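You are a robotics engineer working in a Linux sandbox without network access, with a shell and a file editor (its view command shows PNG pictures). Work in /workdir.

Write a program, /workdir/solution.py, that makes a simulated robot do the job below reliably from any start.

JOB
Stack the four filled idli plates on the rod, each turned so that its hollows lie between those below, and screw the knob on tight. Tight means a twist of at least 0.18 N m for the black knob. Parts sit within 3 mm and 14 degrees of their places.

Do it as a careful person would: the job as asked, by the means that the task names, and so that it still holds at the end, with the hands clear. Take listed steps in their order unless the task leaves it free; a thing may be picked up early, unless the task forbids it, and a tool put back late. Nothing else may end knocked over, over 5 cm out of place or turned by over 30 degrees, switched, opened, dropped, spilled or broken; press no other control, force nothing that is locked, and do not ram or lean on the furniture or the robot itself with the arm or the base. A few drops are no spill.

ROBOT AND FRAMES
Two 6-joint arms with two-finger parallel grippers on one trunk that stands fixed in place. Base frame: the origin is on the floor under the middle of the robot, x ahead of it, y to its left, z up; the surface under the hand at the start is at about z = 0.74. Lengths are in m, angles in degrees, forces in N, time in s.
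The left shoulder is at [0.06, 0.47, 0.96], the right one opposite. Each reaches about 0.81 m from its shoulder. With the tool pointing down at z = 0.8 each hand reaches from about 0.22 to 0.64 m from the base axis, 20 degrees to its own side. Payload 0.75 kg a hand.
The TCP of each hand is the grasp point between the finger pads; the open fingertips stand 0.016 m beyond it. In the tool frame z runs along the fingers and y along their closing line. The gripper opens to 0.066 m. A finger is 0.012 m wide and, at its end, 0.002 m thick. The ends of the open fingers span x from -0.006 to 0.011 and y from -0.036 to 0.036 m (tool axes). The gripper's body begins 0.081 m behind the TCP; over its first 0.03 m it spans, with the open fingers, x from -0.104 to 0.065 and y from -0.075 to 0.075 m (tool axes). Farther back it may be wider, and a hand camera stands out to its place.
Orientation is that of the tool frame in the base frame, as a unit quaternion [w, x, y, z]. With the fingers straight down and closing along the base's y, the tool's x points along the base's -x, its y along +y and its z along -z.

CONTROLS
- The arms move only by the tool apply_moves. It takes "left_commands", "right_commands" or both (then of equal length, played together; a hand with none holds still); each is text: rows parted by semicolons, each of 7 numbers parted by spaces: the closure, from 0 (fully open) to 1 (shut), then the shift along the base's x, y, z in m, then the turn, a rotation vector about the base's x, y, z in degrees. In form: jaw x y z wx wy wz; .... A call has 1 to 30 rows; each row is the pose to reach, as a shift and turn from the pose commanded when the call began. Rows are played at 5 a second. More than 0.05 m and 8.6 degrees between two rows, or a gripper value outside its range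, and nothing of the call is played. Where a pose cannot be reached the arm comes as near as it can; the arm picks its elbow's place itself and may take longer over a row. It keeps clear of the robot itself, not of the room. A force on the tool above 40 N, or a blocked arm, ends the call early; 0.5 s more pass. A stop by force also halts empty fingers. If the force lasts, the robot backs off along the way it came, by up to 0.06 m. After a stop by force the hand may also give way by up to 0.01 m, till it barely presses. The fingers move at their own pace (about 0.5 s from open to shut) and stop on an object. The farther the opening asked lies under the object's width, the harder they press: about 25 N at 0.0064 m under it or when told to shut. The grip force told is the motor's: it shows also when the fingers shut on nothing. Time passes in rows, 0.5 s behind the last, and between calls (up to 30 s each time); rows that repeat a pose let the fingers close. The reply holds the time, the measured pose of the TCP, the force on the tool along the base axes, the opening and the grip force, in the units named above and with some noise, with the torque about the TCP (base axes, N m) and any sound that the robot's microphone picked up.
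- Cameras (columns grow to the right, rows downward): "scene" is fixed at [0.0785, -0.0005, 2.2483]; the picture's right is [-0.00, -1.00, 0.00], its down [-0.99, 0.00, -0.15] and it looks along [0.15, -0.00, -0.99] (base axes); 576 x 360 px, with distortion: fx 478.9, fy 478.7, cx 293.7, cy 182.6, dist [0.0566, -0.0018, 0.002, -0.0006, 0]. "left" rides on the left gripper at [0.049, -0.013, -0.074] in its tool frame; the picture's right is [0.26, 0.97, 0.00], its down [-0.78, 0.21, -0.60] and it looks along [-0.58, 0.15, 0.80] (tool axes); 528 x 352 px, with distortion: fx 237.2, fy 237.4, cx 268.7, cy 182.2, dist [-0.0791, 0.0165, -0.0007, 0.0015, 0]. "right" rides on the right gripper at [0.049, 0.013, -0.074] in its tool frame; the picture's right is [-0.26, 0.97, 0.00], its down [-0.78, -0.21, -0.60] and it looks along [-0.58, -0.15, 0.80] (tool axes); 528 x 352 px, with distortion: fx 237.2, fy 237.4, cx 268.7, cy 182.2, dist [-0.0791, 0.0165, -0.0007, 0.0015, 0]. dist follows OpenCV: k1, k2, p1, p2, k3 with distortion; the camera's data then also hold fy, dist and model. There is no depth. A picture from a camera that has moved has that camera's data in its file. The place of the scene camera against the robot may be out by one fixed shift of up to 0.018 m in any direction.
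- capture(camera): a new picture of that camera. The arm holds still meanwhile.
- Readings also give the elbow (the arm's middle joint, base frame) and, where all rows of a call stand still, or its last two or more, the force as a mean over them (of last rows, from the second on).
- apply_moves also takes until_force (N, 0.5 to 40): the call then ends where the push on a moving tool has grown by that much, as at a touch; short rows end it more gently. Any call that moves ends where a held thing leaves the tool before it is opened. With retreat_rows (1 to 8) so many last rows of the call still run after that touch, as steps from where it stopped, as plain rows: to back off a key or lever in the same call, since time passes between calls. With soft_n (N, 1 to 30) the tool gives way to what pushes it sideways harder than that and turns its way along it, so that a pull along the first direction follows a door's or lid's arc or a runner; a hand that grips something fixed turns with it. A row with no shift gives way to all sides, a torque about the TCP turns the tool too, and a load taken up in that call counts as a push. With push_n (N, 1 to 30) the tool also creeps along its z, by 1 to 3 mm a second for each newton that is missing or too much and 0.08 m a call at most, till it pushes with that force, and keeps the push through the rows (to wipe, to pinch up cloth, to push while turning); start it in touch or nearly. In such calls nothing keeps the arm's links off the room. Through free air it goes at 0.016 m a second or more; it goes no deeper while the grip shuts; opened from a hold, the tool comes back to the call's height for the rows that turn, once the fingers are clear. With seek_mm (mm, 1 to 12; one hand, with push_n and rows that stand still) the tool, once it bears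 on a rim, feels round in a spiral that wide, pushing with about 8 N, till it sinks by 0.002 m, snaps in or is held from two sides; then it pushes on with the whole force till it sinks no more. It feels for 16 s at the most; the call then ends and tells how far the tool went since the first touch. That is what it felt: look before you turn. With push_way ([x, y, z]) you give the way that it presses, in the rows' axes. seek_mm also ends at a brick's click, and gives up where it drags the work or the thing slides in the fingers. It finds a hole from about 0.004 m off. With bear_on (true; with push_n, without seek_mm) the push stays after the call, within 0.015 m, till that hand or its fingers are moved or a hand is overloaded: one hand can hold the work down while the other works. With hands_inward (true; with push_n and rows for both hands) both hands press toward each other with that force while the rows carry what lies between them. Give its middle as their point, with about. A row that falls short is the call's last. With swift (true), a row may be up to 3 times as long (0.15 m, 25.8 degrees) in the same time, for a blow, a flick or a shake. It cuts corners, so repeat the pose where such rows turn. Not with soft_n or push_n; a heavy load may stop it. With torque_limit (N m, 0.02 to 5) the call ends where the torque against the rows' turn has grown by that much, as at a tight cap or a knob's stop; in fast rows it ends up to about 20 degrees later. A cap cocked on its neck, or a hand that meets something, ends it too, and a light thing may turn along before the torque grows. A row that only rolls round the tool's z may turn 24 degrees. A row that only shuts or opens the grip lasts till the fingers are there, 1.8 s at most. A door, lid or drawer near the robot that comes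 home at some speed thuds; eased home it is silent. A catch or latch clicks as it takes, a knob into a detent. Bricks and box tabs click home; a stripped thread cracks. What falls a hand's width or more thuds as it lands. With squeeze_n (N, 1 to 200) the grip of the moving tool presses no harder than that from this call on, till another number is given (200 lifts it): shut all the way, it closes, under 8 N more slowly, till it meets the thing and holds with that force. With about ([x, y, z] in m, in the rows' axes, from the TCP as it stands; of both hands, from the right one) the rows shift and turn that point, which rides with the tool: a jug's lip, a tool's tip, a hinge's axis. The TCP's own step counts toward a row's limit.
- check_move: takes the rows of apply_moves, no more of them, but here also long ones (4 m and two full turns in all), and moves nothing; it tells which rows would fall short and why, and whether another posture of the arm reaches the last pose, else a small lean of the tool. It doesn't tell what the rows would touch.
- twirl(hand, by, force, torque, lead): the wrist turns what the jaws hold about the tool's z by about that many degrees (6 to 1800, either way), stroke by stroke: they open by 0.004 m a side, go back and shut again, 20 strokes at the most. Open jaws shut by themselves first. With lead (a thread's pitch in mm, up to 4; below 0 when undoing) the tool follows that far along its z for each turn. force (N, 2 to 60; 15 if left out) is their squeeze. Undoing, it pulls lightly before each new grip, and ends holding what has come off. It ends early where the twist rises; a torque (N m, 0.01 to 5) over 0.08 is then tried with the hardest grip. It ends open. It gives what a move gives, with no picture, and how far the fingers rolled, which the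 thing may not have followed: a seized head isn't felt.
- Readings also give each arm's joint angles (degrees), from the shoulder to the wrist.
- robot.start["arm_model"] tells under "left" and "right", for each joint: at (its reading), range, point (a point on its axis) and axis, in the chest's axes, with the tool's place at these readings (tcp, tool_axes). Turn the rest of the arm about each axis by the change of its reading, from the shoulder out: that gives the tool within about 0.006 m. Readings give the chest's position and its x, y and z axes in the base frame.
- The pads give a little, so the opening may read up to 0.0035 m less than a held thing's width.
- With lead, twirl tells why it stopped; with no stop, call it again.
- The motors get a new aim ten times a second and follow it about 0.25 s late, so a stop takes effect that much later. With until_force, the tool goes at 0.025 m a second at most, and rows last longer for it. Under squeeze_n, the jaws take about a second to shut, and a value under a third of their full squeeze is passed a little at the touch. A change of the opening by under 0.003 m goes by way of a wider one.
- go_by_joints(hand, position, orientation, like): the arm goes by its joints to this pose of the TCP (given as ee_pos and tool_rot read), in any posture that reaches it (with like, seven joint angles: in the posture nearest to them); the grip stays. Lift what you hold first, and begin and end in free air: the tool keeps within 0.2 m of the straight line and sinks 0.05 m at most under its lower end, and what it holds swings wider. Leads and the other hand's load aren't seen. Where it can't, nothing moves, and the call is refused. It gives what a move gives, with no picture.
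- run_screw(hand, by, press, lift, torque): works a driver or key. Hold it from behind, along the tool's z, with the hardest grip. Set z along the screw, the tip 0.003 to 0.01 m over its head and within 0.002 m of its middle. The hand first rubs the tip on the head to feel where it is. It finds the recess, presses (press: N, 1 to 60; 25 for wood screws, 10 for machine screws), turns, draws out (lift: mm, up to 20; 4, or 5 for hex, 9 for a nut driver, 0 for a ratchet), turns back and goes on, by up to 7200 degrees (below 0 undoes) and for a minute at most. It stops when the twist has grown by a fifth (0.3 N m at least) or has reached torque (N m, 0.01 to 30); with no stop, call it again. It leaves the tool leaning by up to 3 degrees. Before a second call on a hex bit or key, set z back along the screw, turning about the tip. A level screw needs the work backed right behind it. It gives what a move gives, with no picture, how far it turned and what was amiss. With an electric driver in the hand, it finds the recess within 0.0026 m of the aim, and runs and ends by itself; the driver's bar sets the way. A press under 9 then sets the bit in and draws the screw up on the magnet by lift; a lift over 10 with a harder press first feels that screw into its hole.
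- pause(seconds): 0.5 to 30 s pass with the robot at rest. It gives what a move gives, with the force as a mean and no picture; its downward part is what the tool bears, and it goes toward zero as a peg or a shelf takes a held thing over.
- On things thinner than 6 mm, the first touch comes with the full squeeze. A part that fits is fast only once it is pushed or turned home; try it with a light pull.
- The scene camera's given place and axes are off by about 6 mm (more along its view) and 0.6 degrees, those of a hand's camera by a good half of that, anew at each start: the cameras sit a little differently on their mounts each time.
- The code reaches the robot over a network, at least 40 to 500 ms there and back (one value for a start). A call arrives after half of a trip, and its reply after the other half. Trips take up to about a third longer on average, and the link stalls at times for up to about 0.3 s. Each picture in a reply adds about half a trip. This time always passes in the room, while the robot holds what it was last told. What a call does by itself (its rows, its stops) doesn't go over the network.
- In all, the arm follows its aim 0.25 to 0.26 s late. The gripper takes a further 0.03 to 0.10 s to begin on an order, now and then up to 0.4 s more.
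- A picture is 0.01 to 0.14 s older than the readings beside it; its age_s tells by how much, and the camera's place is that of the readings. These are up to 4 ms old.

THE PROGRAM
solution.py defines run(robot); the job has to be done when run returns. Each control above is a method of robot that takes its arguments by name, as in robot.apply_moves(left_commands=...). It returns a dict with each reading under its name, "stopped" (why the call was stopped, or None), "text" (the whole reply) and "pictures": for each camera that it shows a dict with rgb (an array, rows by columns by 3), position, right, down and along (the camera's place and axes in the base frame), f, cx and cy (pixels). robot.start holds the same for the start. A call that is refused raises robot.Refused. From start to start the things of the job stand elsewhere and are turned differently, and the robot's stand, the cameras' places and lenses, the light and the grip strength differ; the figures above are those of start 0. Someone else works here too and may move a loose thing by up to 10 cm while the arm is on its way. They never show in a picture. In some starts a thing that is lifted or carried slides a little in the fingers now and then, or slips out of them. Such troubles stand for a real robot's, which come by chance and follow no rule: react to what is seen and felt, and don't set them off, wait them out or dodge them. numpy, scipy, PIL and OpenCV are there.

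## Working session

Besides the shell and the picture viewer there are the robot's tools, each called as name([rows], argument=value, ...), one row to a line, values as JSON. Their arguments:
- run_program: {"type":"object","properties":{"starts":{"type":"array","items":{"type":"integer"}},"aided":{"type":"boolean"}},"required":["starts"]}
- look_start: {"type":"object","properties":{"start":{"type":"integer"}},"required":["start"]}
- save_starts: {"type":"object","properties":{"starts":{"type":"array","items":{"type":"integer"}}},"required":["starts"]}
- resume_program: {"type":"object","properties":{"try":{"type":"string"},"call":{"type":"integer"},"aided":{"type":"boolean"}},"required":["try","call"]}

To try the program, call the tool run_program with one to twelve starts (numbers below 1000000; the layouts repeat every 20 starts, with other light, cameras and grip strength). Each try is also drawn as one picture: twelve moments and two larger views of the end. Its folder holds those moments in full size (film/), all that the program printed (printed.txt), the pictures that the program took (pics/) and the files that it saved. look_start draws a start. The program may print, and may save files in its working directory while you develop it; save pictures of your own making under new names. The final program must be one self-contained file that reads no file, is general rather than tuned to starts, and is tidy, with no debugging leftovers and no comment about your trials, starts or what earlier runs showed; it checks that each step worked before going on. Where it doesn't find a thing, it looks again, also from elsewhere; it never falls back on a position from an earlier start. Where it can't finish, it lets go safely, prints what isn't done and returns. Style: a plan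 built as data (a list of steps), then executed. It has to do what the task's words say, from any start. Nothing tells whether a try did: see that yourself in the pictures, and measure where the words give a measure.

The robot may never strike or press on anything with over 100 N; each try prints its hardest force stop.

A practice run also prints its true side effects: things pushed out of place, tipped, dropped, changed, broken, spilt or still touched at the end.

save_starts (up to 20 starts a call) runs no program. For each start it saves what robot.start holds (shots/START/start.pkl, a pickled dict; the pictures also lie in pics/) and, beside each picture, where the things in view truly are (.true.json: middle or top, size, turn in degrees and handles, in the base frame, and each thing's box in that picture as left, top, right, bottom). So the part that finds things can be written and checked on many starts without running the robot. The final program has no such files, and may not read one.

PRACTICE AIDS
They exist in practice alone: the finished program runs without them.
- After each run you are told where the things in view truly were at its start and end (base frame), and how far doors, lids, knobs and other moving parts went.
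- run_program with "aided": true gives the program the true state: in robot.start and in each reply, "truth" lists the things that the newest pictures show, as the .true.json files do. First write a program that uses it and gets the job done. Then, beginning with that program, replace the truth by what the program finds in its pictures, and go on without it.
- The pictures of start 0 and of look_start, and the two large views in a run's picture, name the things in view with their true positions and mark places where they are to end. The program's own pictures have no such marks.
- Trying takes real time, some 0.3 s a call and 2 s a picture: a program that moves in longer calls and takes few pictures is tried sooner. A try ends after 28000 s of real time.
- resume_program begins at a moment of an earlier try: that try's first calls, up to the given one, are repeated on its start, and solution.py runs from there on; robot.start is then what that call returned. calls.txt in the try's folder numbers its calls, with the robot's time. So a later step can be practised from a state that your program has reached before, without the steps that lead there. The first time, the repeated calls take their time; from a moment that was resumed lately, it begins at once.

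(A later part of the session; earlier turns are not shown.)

View /tmp/m0.png

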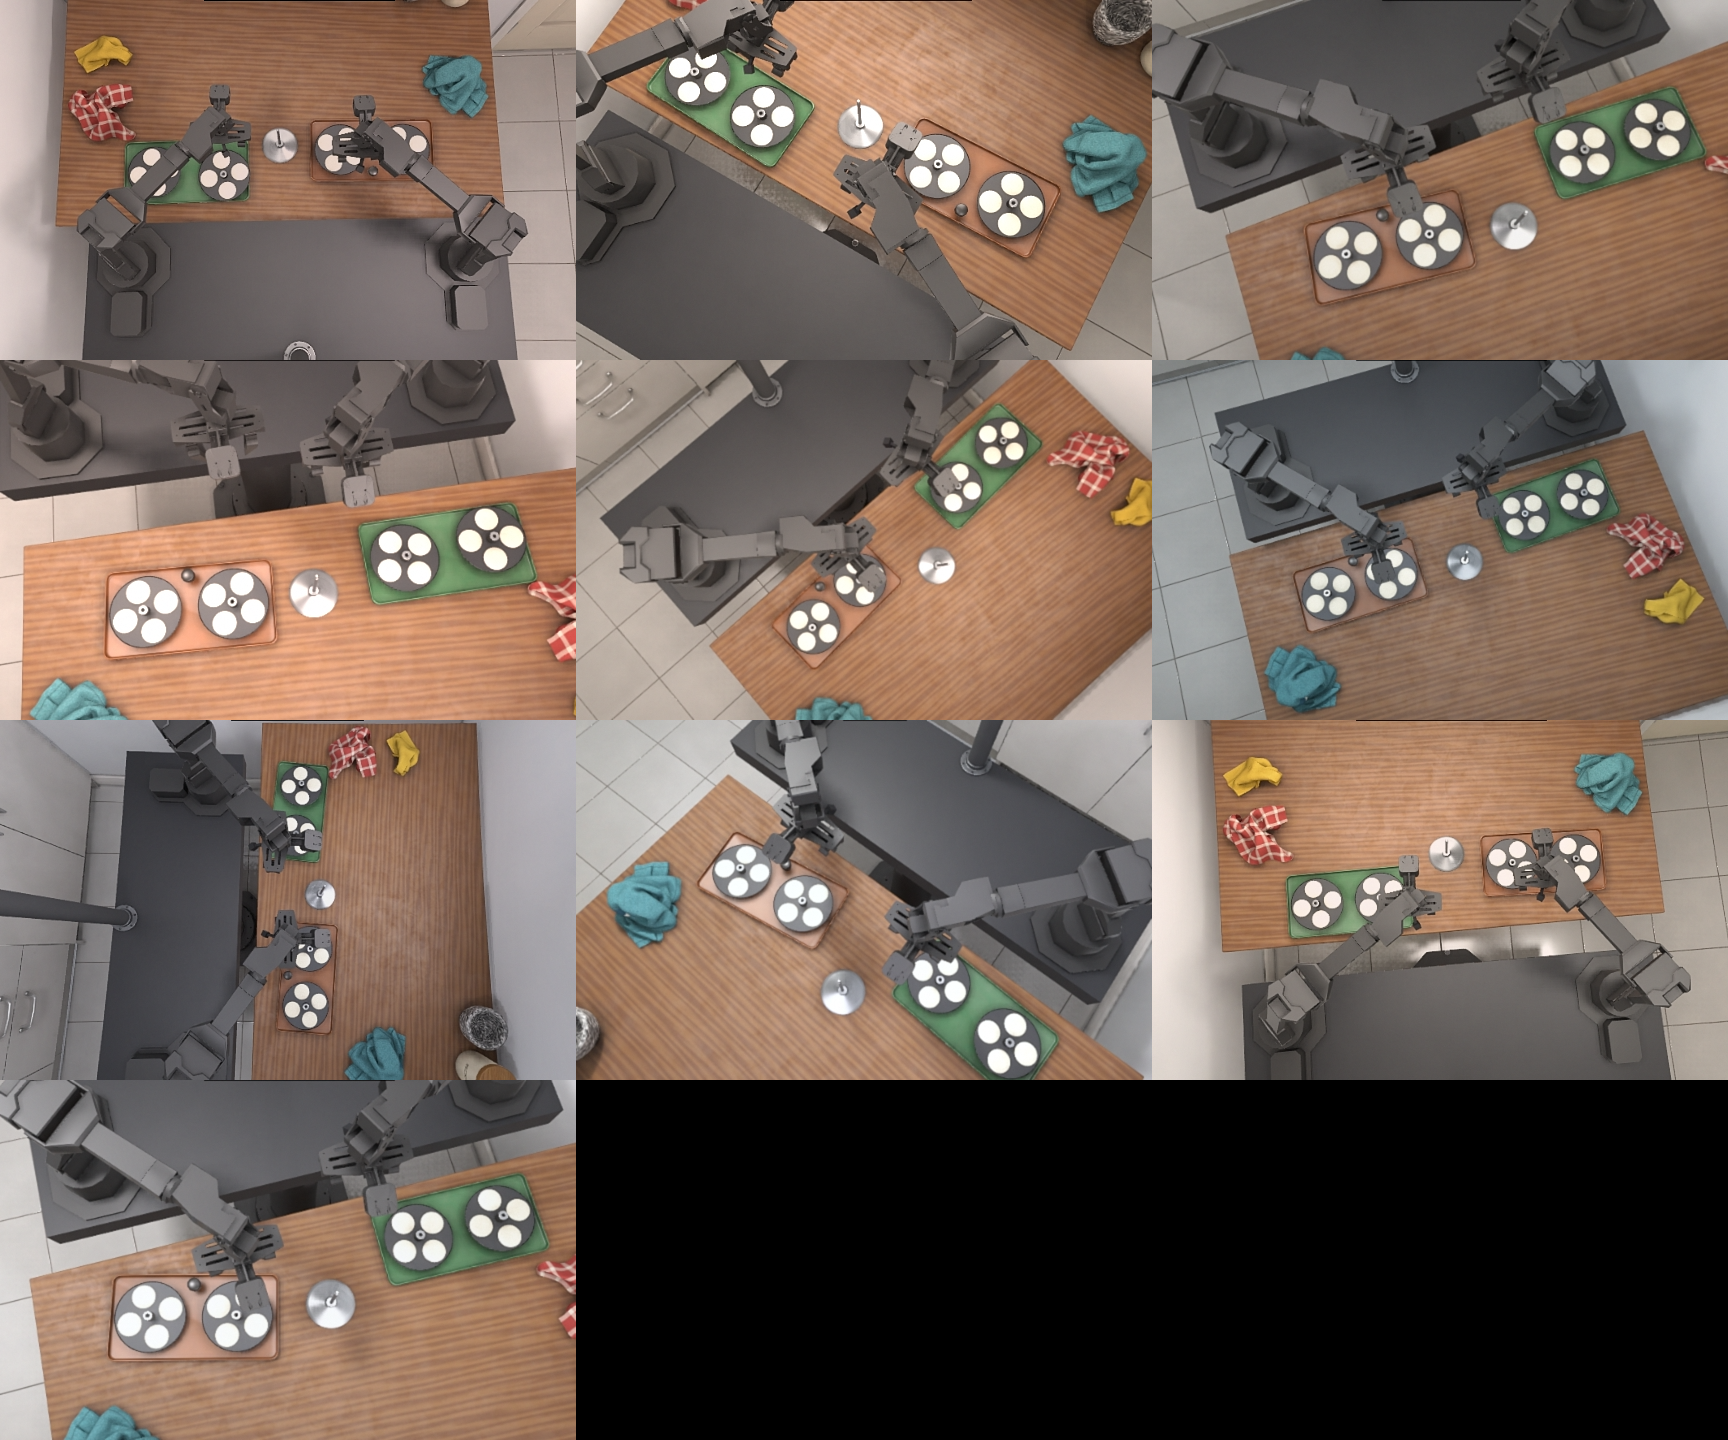

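View /tmp/m1.png

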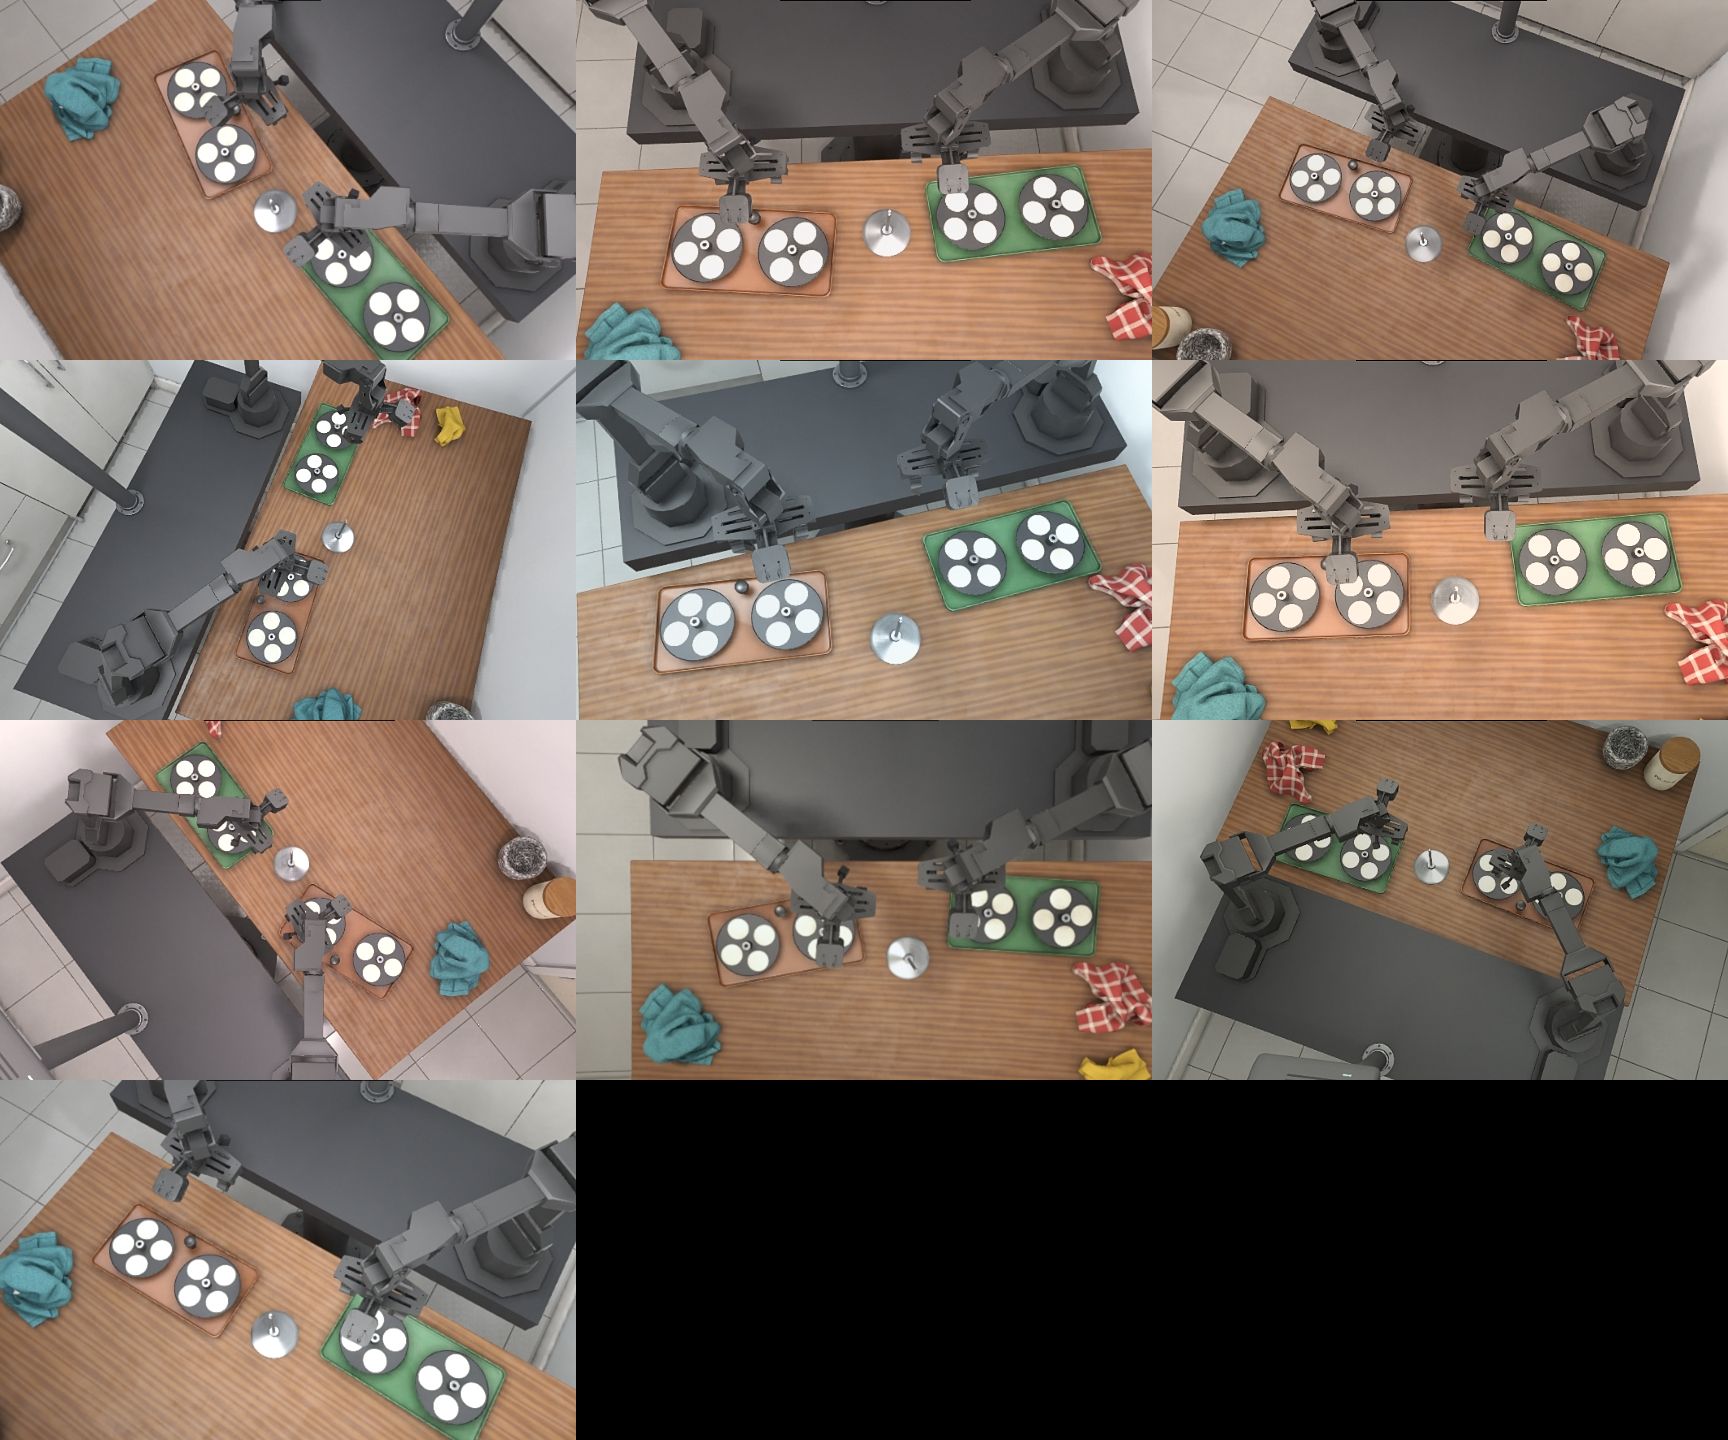

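```bash
cd /workdir; python3 -c "
from PIL import Image
M=Image.new('RGB',(528*3,352*4))
k=0
for i in [1,2,3,5,12,18]:
  for c in ['left','right']:
    M.paste(Image.open(f'shots/{i}/pics/000_{c}.png'),((k%3)*528,(k//3)*352)); k+=1
M.save('/tmp/m0.png')
"
```

```text
(no output)
```

View /tmp/m0.png

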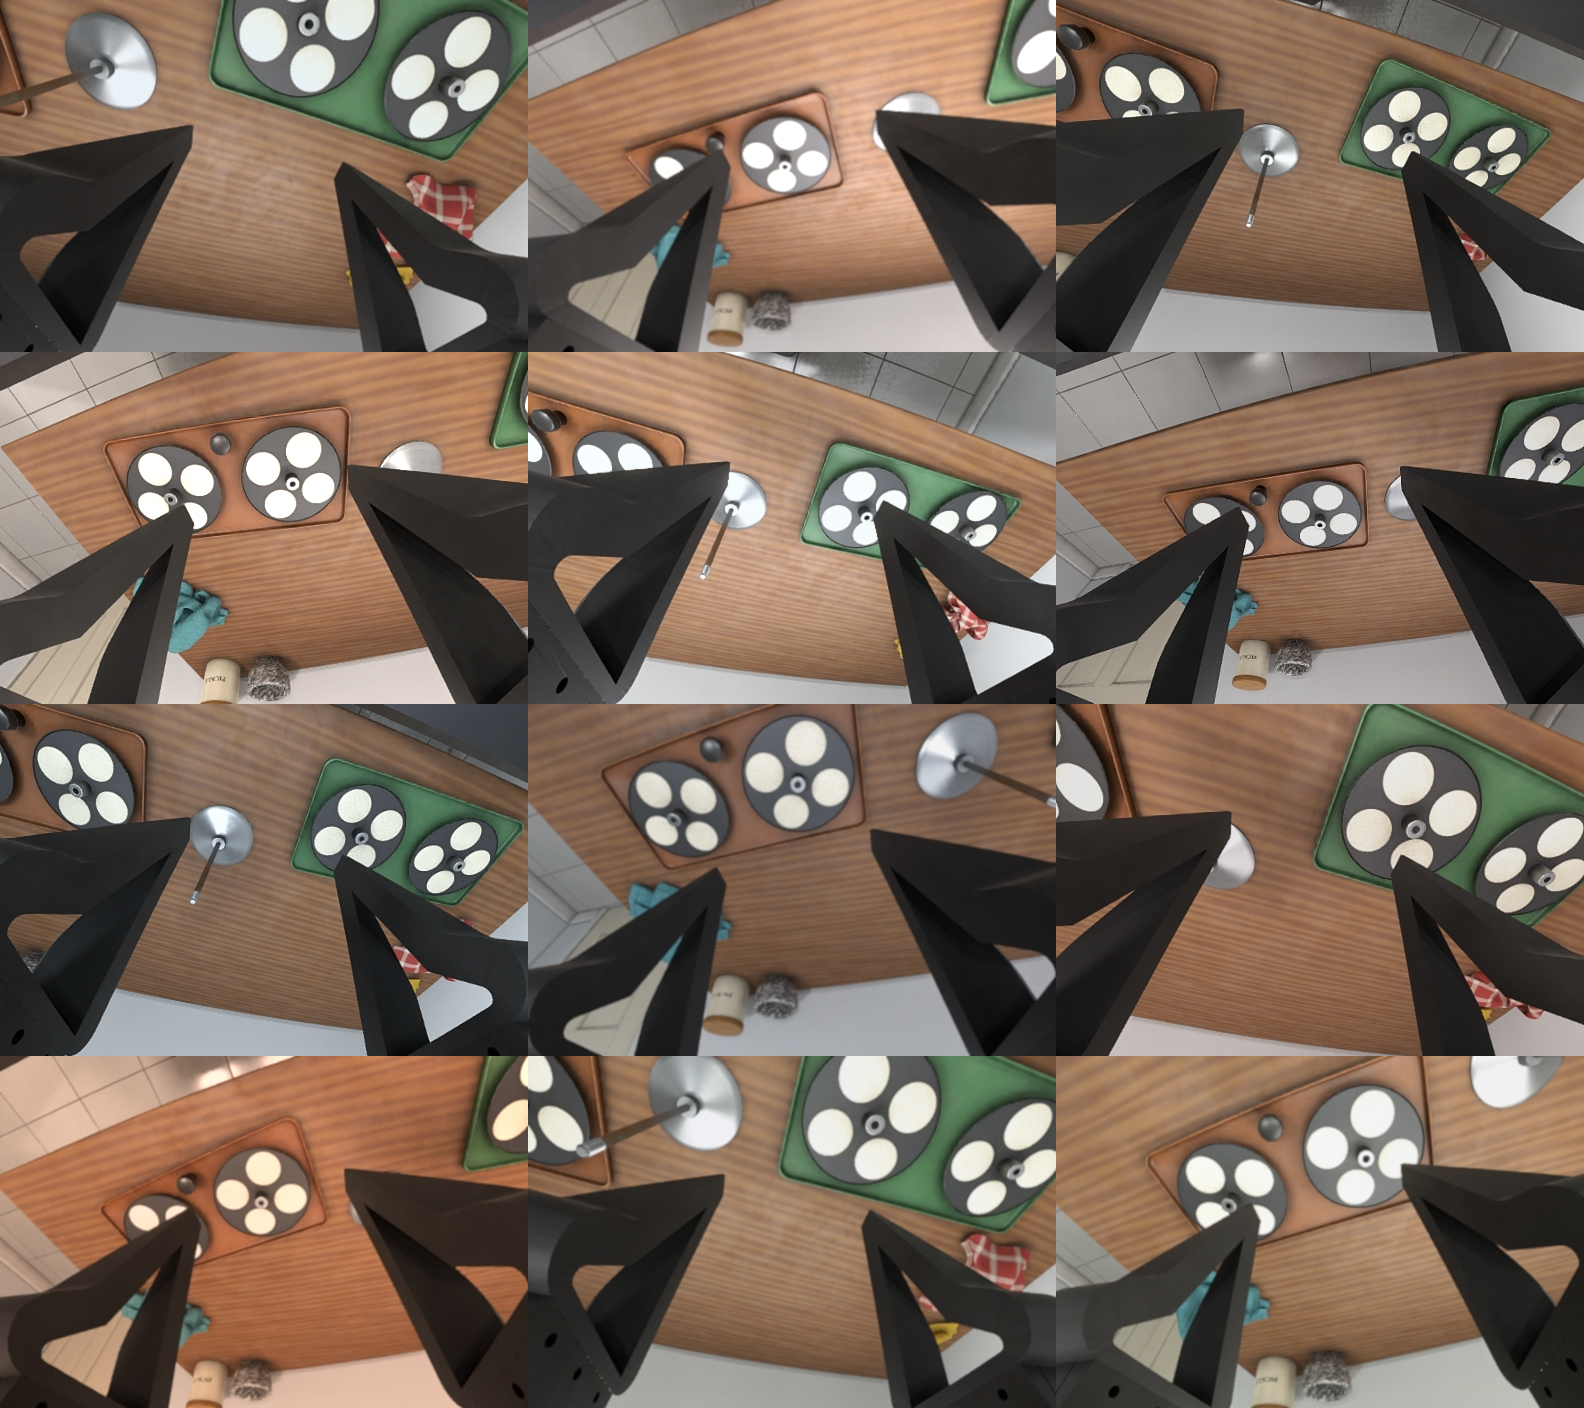

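look_start(start=3)

```text
t: 0.0
left_ee_pos: [0.3281, 0.1329, 1.0497]
left_tool_rot: [-0.004, 0.0, 1.0, 0.004]
left_wrist_force: [0.6, -0.3, 0.1]
left_moment: [-0.03, -0.05, -0.02]
left_opening: 0.0661
left_gripper_force: 0.0
left_joint angles: [51.5, 14.7, 0.0, 72.6, 0.1, 93.5, 51.4]
left_elbow: [0.1437, 0.3653, 1.2343]
right_ee_pos: [0.2788, -0.0777, 1.0655]
right_tool_rot: [-0.003, 0.0, 1.0, -0.005]
right_wrist_force: [-0.2, 0.1, 0.4]
right_moment: [0.02, 0.03, -0.02]
right_opening: 0.0662
right_gripper_force: 0.0
right_joint angles: [60.8, 19.2, 0.0, 62.9, 0.1, 98.7, 60.7]
right_elbow: [0.136, -0.3328, 1.2247]
chest position: [-0.0001, 0.0, 0.9601]
chest axes: [[1.0, 0.0, 0.0], [0.0, 1.0, 0.0], [0.0, 0.0, 1.0]]
pictures: runs/002_start3/pics/000_scene.png, runs/002_start3/pics/000_right.png, runs/002_start3/pics/000_left.png
```

View /workdir/runs/002_start3/pics/000_scene.png

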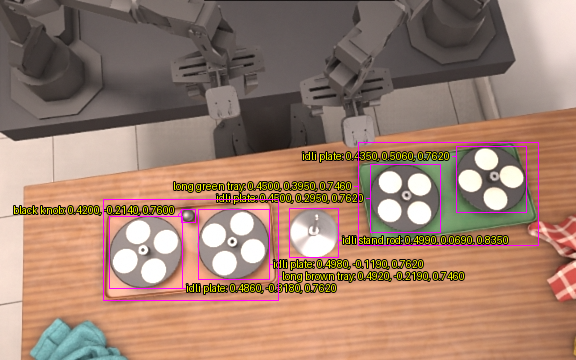

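```bash
mkdir -p /workdir/dev; cd /workdir; cat > dev/base.py <<'EOF'
import numpy as np, pickle, time
from scipy.spatial.transform import Rotation as Rot

def unit(v):
    v=np.asarray(v,float); return v/np.linalg.norm(v)
def quat_to_R(q): return Rot.from_quat([q[1],q[2],q[3],q[0]]).as_matrix()
def R_to_quat(R):
    q=Rot.from_matrix(R).as_quat(); return [q[3],q[0],q[1],q[2]]
def rv(v): return Rot.from_rotvec(v).as_matrix()
def Rz(d): return rv([0,0,np.radians(d)])
DOWN=np.diag([-1.,1.,-1.])
def tool_R(az,tilt,roll=0):
    """fingers point down, leaning by tilt toward azimuth az"""
    return Rz(az)@rv([0,-np.radians(tilt),0])@DOWN@Rz(roll)

class Rig:
    def __init__(s,robot):
        s.robot=robot; s.last=robot.start; s.jaw={'left':0.,'right':0.}; s.n=0; s.log=[]
    def pose(s,h): return np.array(s.last[h+'_ee_pos']),quat_to_R(s.last[h+'_tool_rot'])
    def call(s,name,**kw):
        r=getattr(s.robot,name)(**kw)
        if 'left_ee_pos' in r: s.last=r
        s.log.append((name,kw,{k:v for k,v in r.items() if k!='pictures'},list(r.get('pictures',{}) or {})))
        return r
    def step(s,h,dp,dr=(0,0,0),jaw=None,v=0.03,w=7,hold=0,**kw):
        dp=np.asarray(dp,float); dr=np.asarray(dr,float)
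        if jaw is not None: s.jaw[h]=jaw
        n=int(max(1,np.ceil(np.linalg.norm(dp)/v),np.ceil(np.linalg.norm(dr)/w)))
        parts=int(np.ceil(n/(30-hold))); n=int(np.ceil(n/parts))
        for p in range(parts):
            rows=[[s.jaw[h],*(dp/parts*(i+1)/n),*(dr/parts*(i+1)/n)] for i in range(n)]
            rows+= [rows[-1]]*hold
            r=s.call('apply_moves',**{h+'_commands':';'.join(' '.join('%.5f'%x for x in row) for row in rows)},**kw)
            if r['stopped']: print('stopped',r['stopped']); break
        return r
    def goto(s,h,p,R,it=1,**kw):
        for i in range(it):
            p0,R0=s.pose(h)
            r=s.step(h,np.asarray(p)-p0,np.degrees(Rot.from_matrix(R@R0.T).as_rotvec()),**kw)
        p0,R0=s.pose(h)
        print(h,'err mm',np.round((p0-p)*1000,1),'deg',np.round(np.degrees(Rot.from_matrix(R0@R.T).as_rotvec()),1),'F',r[h+'_wrist_force'],'q',r[h+'_joint angles'])
        return r
    def snap(s,cam,tag):
        r=s.call('capture',camera=cam)
        pickle.dump(r,open('snap_%02d_%s_%s.pkl'%(s.n,cam,tag),'wb')); s.n+=1
        return r
    def save(s): pickle.dump(s.log,open('log.pkl','wb'))
def truth(r,name):
    t=r['truth']; t=t['things'] if isinstance(t,dict) else t
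    return [x for x in t if x['name']==name]
EOF
cat > dev/e1.py <<'EOF'
def run(robot):
    g=Rig(robot)
    print(robot.start['truth'])
    st=np.array([0.499,0.069,0.74]); pl=np.array([0.45,0.295,0.77]); kn=np.array([0.42,-0.214,0.777])
    r=g.goto('right',[0.36,-0.25,1.0],tool_R(0,0))
    print(r['text']); print(r.keys(), list(r['pictures']))
    g.goto('left',pl+[0,0,0.12],tool_R(0,0)); r=g.snap('left','plate_hi'); print(r['text']); print(r.keys())
    g.goto('left',pl+[0,0,0.04],tool_R(0,0),it=2); g.snap('left','plate_lo')
    g.goto('left',pl+[0,0,0.12],tool_R(0,0))
    g.goto('left',pl+[0.0,0.05,0.10],tool_R(-70,50),it=2); g.snap('left','plate_tilt_hi')
    g.goto('left',pl+[-0.015,0.04,0.045],tool_R(-70,50),it=2); g.snap('left','plate_tilt_lo')
    g.goto('left',pl+[0.0,0.0,0.17],tool_R(-60,55),it=1)
    d=Rz(-45)@[1,0,0]
    g.goto('left',st+[0,0,0.18]-0.03*d,tool_R(-45,55),it=2); g.snap('left','rodtip')
    g.goto('left',st+[0,0,0.11]-0.08*d,tool_R(-45,55),it=2); g.snap('left','rodall')
    g.goto('left',st+[0,0,0.07]-0.04*d,tool_R(-45,45),it=2); g.snap('left','rodbase')
    g.goto('left',st+[0,0,0.2]-0.15*d,tool_R(-45,45))
    g.goto('right',kn+[0,0,0.04],tool_R(0,0),it=2); g.snap('right','knob')
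    g.goto('right',kn+[0,0,0.1],tool_R(0,0))
    g.goto('right',kn+[0,-0.02,0.04],tool_R(60,40),it=2); g.snap('right','knob_side')
    g.goto('right',kn+[0,0,0.2],tool_R(45,55))
    # look at the other gripper from the side
    g.goto('left',[0.42,0.05,1.02],tool_R(0,0),it=2)
    g.goto('right',[0.42,-0.10,1.10],tool_R(80,55),it=2); g.snap('right','gripper'); g.snap('scene','gripper')
    g.save()
EOF
cat dev/base.py dev/e1.py > solution.py
```

```text
(no output)
```

run_program(starts=[3], aided=true)

```text
start 3: the program ran to its end; ended at 56 s after 38 calls; force stops 0; side effects: none; picture: runs/003_start3/film.png
truly, at the start (base frame, m): idli stand rod middle [0.499, 0.069, 0.835], turned -91.0 degrees; idli plate middle [0.435, 0.506, 0.762], turned 177.0 degrees; idli plate middle [0.45, 0.295, 0.762], turned 122.0 degrees; idli plate middle [0.498, -0.119, 0.762], turned 150.0 degrees; idli plate middle [0.486, -0.318, 0.762], turned 108.0 degrees; black knob middle [0.42, -0.214, 0.76], turned 87.0 degrees; long brown tray middle [0.492, -0.219, 0.746], turned -93.0 degrees; long green tray middle [0.45, 0.395, 0.746], turned -90.0 degrees
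truly, at the end (base frame, m): idli stand rod middle [0.446, 0.066, 0.835], turned -74.0 degrees; idli plate middle [0.435, 0.506, 0.762], turned 177.0 degrees; idli plate middle [0.45, 0.295, 0.762], turned 122.0 degrees; idli plate middle [0.498, -0.119, 0.762], turned 150.0 degrees; idli plate middle [0.486, -0.318, 0.762], turned 108.0 degrees; black knob middle [0.42, -0.214, 0.76], turned 87.0 degrees; long brown tray middle [0.492, -0.219, 0.746], turned -93.0 degrees; long green tray middle [0.45, 0.395, 0.746], turned -90.0 degrees

right joints allow a turn about the tool's z of: [140.0, -210.0]
chest position: [-0.0001, 0.0, 0.9601]
chest axes: [[1.0, 0.0, 0.0], [0.0, 1.0, 0.0], [0.0, 0.0, 1.0]]
dict_keys(['stopped', 'text', 't', 'left_ee_pos', 'left_tool_rot', 'left_wrist_force', 'left_moment', 'left_opening', 'left_gripper_force', 'left_joint angles', 'left_elbow', 'right_ee_pos', 'right_tool_rot', 'right_wrist_force', 'right_moment', 'right_opening', 'right_gripper_force', 'right_joint angles', 'right_elbow', "right joints allow a turn about the tool's z of", 'chest position', 'chest axes', 'truth', 'pictures']) []
left err mm [-1.   0.4  9.5] deg [-0.6 -0.3  0. ] F [2.7, -1.1, 4.9] q [24.0, 18.6, 0.0, 96.2, 0.4, 64.6, 23.8]
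taken
dict_keys(['stopped', 'text', 'taken', 'truth', 'pictures'])
left err mm [-3.7  2.3 -4.1] deg [0.2 0.5 0.2] F [-11.3, 5.6, 1.9] q [24.1, 28.1, 0.0, 101.5, 0.0, 51.0, 24.2]
left err mm [ -3.5   1.2 -18.2] deg [1.1 2.5 0.2] F [-1.1, 1.5, -7.0] q [24.2, 22.5, 0.0, 96.0, 0.0, 64.4, 24.3]
left err mm [4.7 0.5 6.4] deg [-0.6 -1.  -0.5] F [3.1, 0.9, 4.0] q [-3.5, 17.2, 0.0, 121.9, 71.6, 51.5, -127.6]
left err mm [ 0.4 -0.8 -1.7] deg [-0.1  0.   0.4] F [2.5, 0.7, 4.1] q [-1.4, 25.1, 0.0, 126.7, 83.2, 46.9, -142.2]
left err mm [ -8.5   1.3 -20.1] deg [ 0.4  2.8 -0.3] F [-1.7, 1.6, -7.8] q [6.0, 6.9, 0.0, 127.9, 80.6, 42.3, -116.2]
left err mm [ 2.6 -0.9  7.5] deg [-0.4 -0.9 -0.2] F [0.5, -1.6, 1.9] q [40.9, 20.7, 0.0, 106.1, 127.9, 4.4, -130.7]
left err mm [-2.2 -0.7 -3.1] deg [-0.3  0.2  0. ] F [1.9, -2.1, 2.0] q [40.8, 24.6, 0.0, 120.6, 169.4, 20.4, -172.3]
left err mm [ 0.4  1.  -2. ] deg [ 0.4  0.4 -0.2] F [-6.7, 8.7, 6.8] q [41.1, 33.8, 0.0, 104.8, 135.5, 4.1, -138.5]
left err mm [ 3.5 -5.5 -7.2] deg [ 0.4  0.5 -0.5] F [8.4, -8.0, -4.3] q [40.1, 2.5, 0.0, 124.7, 24.2, 9.3, -27.7]
right err mm [-0.2 -0.4 -0.8] deg [-0.1  0.1  0. ] F [-9.3, -6.1, 2.5] q [35.4, 29.4, 0.0, 96.5, 0.0, 54.3, 35.3]
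right err mm [ -1.4  -2.3 -18.7] deg [-0.9  1.   0.2] F [-1.5, 0.0, -6.7] q [35.4, 25.4, 0.0, 94.0, -0.2, 62.0, 35.2]
right err mm [ 1.6 -1.1  1.1] deg [0.6 0.2 0.1] F [1.1, -0.4, 3.3] q [22.3, 20.0, 0.0, 126.9, 91.2, 23.7, -121.8]
right err mm [ -4.7  -3.  -17.8] deg [-1.   2.1 -0.1] F [4.8, 1.4, -3.0] q [29.8, -3.1, 0.0, 130.7, 87.0, 12.4, -95.5]
left err mm [0.1 3.3 4.9] deg [ 0.2 -3.2 -1.7] F [-9.4, 10.7, -3.6] q [50.1, 49.7, 0.0, 17.7, -2.7, 110.7, 47.4]
right err mm [2.1 2.2 4.8] deg [ 0.6 -0.5  0.1] F [0.6, -0.3, 1.8] q [32.2, 7.0, 0.0, 89.3, 50.7, 52.1, -69.2]
```

```bash
cd /workdir; ls runs/003_start3 runs/003_start3/pics; cat runs/003_start3/printed.txt | sed -n 2,24p; cat > dev/mont.py <<'EOF'
import sys
from PIL import Image
def mont(files,out,cols=3,scale=1):
    ims=[Image.open(f).convert('RGB') for f in files]
    w=max(i.width for i in ims); h=max(i.height for i in ims)
    M=Image.new('RGB',(w*cols,h*((len(ims)+cols-1)//cols)))
    for k,i in enumerate(ims): M.paste(i,((k%cols)*w,(k//cols)*h))
    if scale!=1: M=M.resize((int(M.width*scale),int(M.height*scale)),Image.BICUBIC)
    M.save(out)
if __name__=='__main__': mont(sys.argv[3:],'/tmp/m0.png',int(sys.argv[1]),float(sys.argv[2]))
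EOF
python3 dev/mont.py 3 1 runs/003_start3/pics/0[0-9][1-9]*.png runs/003_start3/pics/010*.png
```

```text
runs/003_start3:
calls.txt
film
film.png
log.pkl
pics
printed.txt
snap_00_left_plate_hi.pkl
snap_01_left_plate_lo.pkl
snap_02_left_plate_tilt_hi.pkl
snap_03_left_plate_tilt_lo.pkl
snap_04_left_rodtip.pkl
snap_05_left_rodall.pkl
snap_06_left_rodbase.pkl
snap_07_right_knob.pkl
snap_08_right_knob_side.pkl
snap_09_right_gripper.pkl
snap_10_scene_gripper.pkl
solution.py

runs/003_start3/pics:
000_left.json
000_left.png
000_right.json
000_right.png
000_scene.json
000_scene.png
003_left.json
003_left.png
007_left.json
007_left.png
012_left.json
012_left.png
015_left.json
015_left.png
020_left.json
020_left.png
024_left.json
024_left.png
027_left.json
027_left.png
032_right.json
032_right.png
037_right.json
037_right.png
045_right.json
045_right.png
046_scene.json
046_scene.png
right err mm [-0.4  2.3 -5.2] deg [-0.2  0.9  0.3] F [11.1, 7.4, 2.7] q [36.4, 4.4, 0.0, 97.2, 0.4, 79.4, 35.9]
t: 2.2
left_ee_pos: [0.3281, 0.1329, 1.0497]
left_tool_rot: [-0.004, 0.0, 1.0, 0.004]
left_wrist_force: [0.7, -1.1, 0.5]
left_moment: [0.12, 0.07, 0.04]
left_opening: 0.0661
left_gripper_force: 0.0
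left_joint angles: [51.5, 14.7, 0.0, 72.6, 0.1, 93.5, 51.4]
left_elbow: [0.1437, 0.3653, 1.2343]
right_ee_pos: [0.3596, -0.2477, 0.9948]
right_tool_rot: [-0.008, -0.003, 1.0, -0.002]
right_wrist_force: [11.1, 7.4, 2.7]
right_moment: [-0.23, 0.24, 0.0]
right_opening: 0.0662
right_gripper_force: 0.0
right_joint angles: [36.4, 4.4, 0.0, 97.2, 0.4, 79.4, 35.9]
right_elbow: [0.1281, -0.4235, 1.2556]
right joints allow a turn about the tool's z of: [140.0, -210.0]
chest position: [-0.0001, 0.0, 0.9601]
chest axes: [[1.0, 0.0, 0.0], [0.0, 1.0, 0.0], [0.0, 0.0, 1.0]]
dict_keys(['stopped', 'text', 't', 'left_ee_pos', 'left_tool_rot', 'left_wrist_force', 'left_moment', 'left_opening', 'left_gripper_force', 'left_joint angles', 'left_elbow', 'right_ee_pos', 'right_tool_rot', 'right_wrist_force', 'right_moment', 'right_opening', 'right_gripper_force', 'right_joint angles', 'right_elbow', "right joints allow a turn about the tool's z of", 'chest position', 'chest axes', 'truth', 'pictures']) []
left err mm [-1.   0.4  9.5] deg [-0.6 -0.3  0. ] F [2.7, -1.1, 4.9] q [24.0, 18.6, 0.0, 96.2, 0.4, 64.6, 23.8]Traceback (most recent call last):
  File "/workdir/dev/mont.py", line 10, in <module>
    if __name__=='__main__': mont(sys.argv[3:],'/tmp/m0.png',int(sys.argv[1]),float(sys.argv[2]))
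                             ~~~~^^^^^^^^^^^^^^^^^^^^^^^^^^^^^^^^^^^^^^^^^^^^^^^^^^^^^^^^^^^^^^^^
  File "/workdir/dev/mont.py", line 4, in mont
    ims=[Image.open(f).convert('RGB') for f in files]
         ~~~~~~~~~~^^^
    fp = builtins.open(filename, "rb")
FileNotFoundError: [Errno 2] No such file or directory: 'runs/003_start3/pics/010*.png'
```

View /tmp/m0.png

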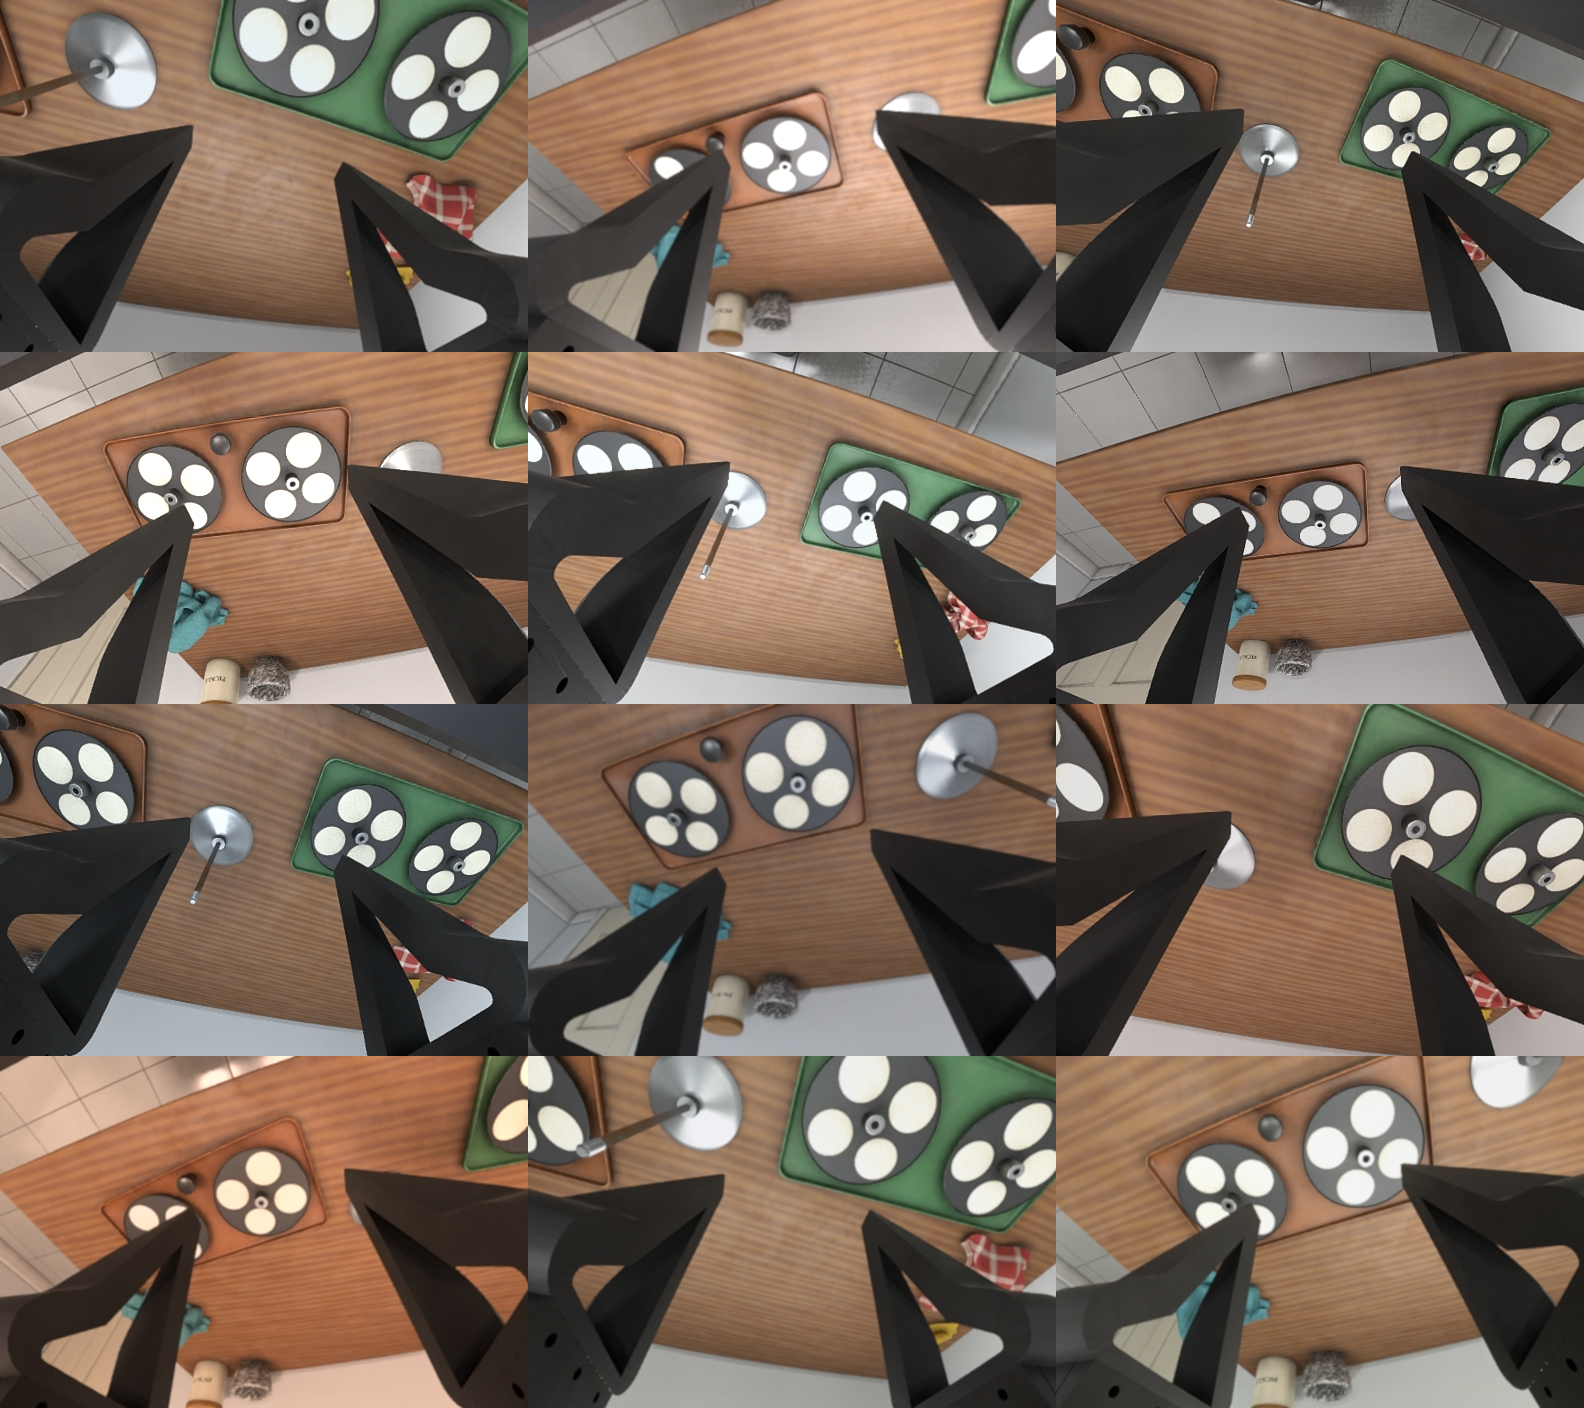

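```bash
cd /workdir; python3 dev/mont.py 3 1 $(ls runs/003_start3/pics/*.png | grep -v /000_) && echo ok
```

```text
ok
```

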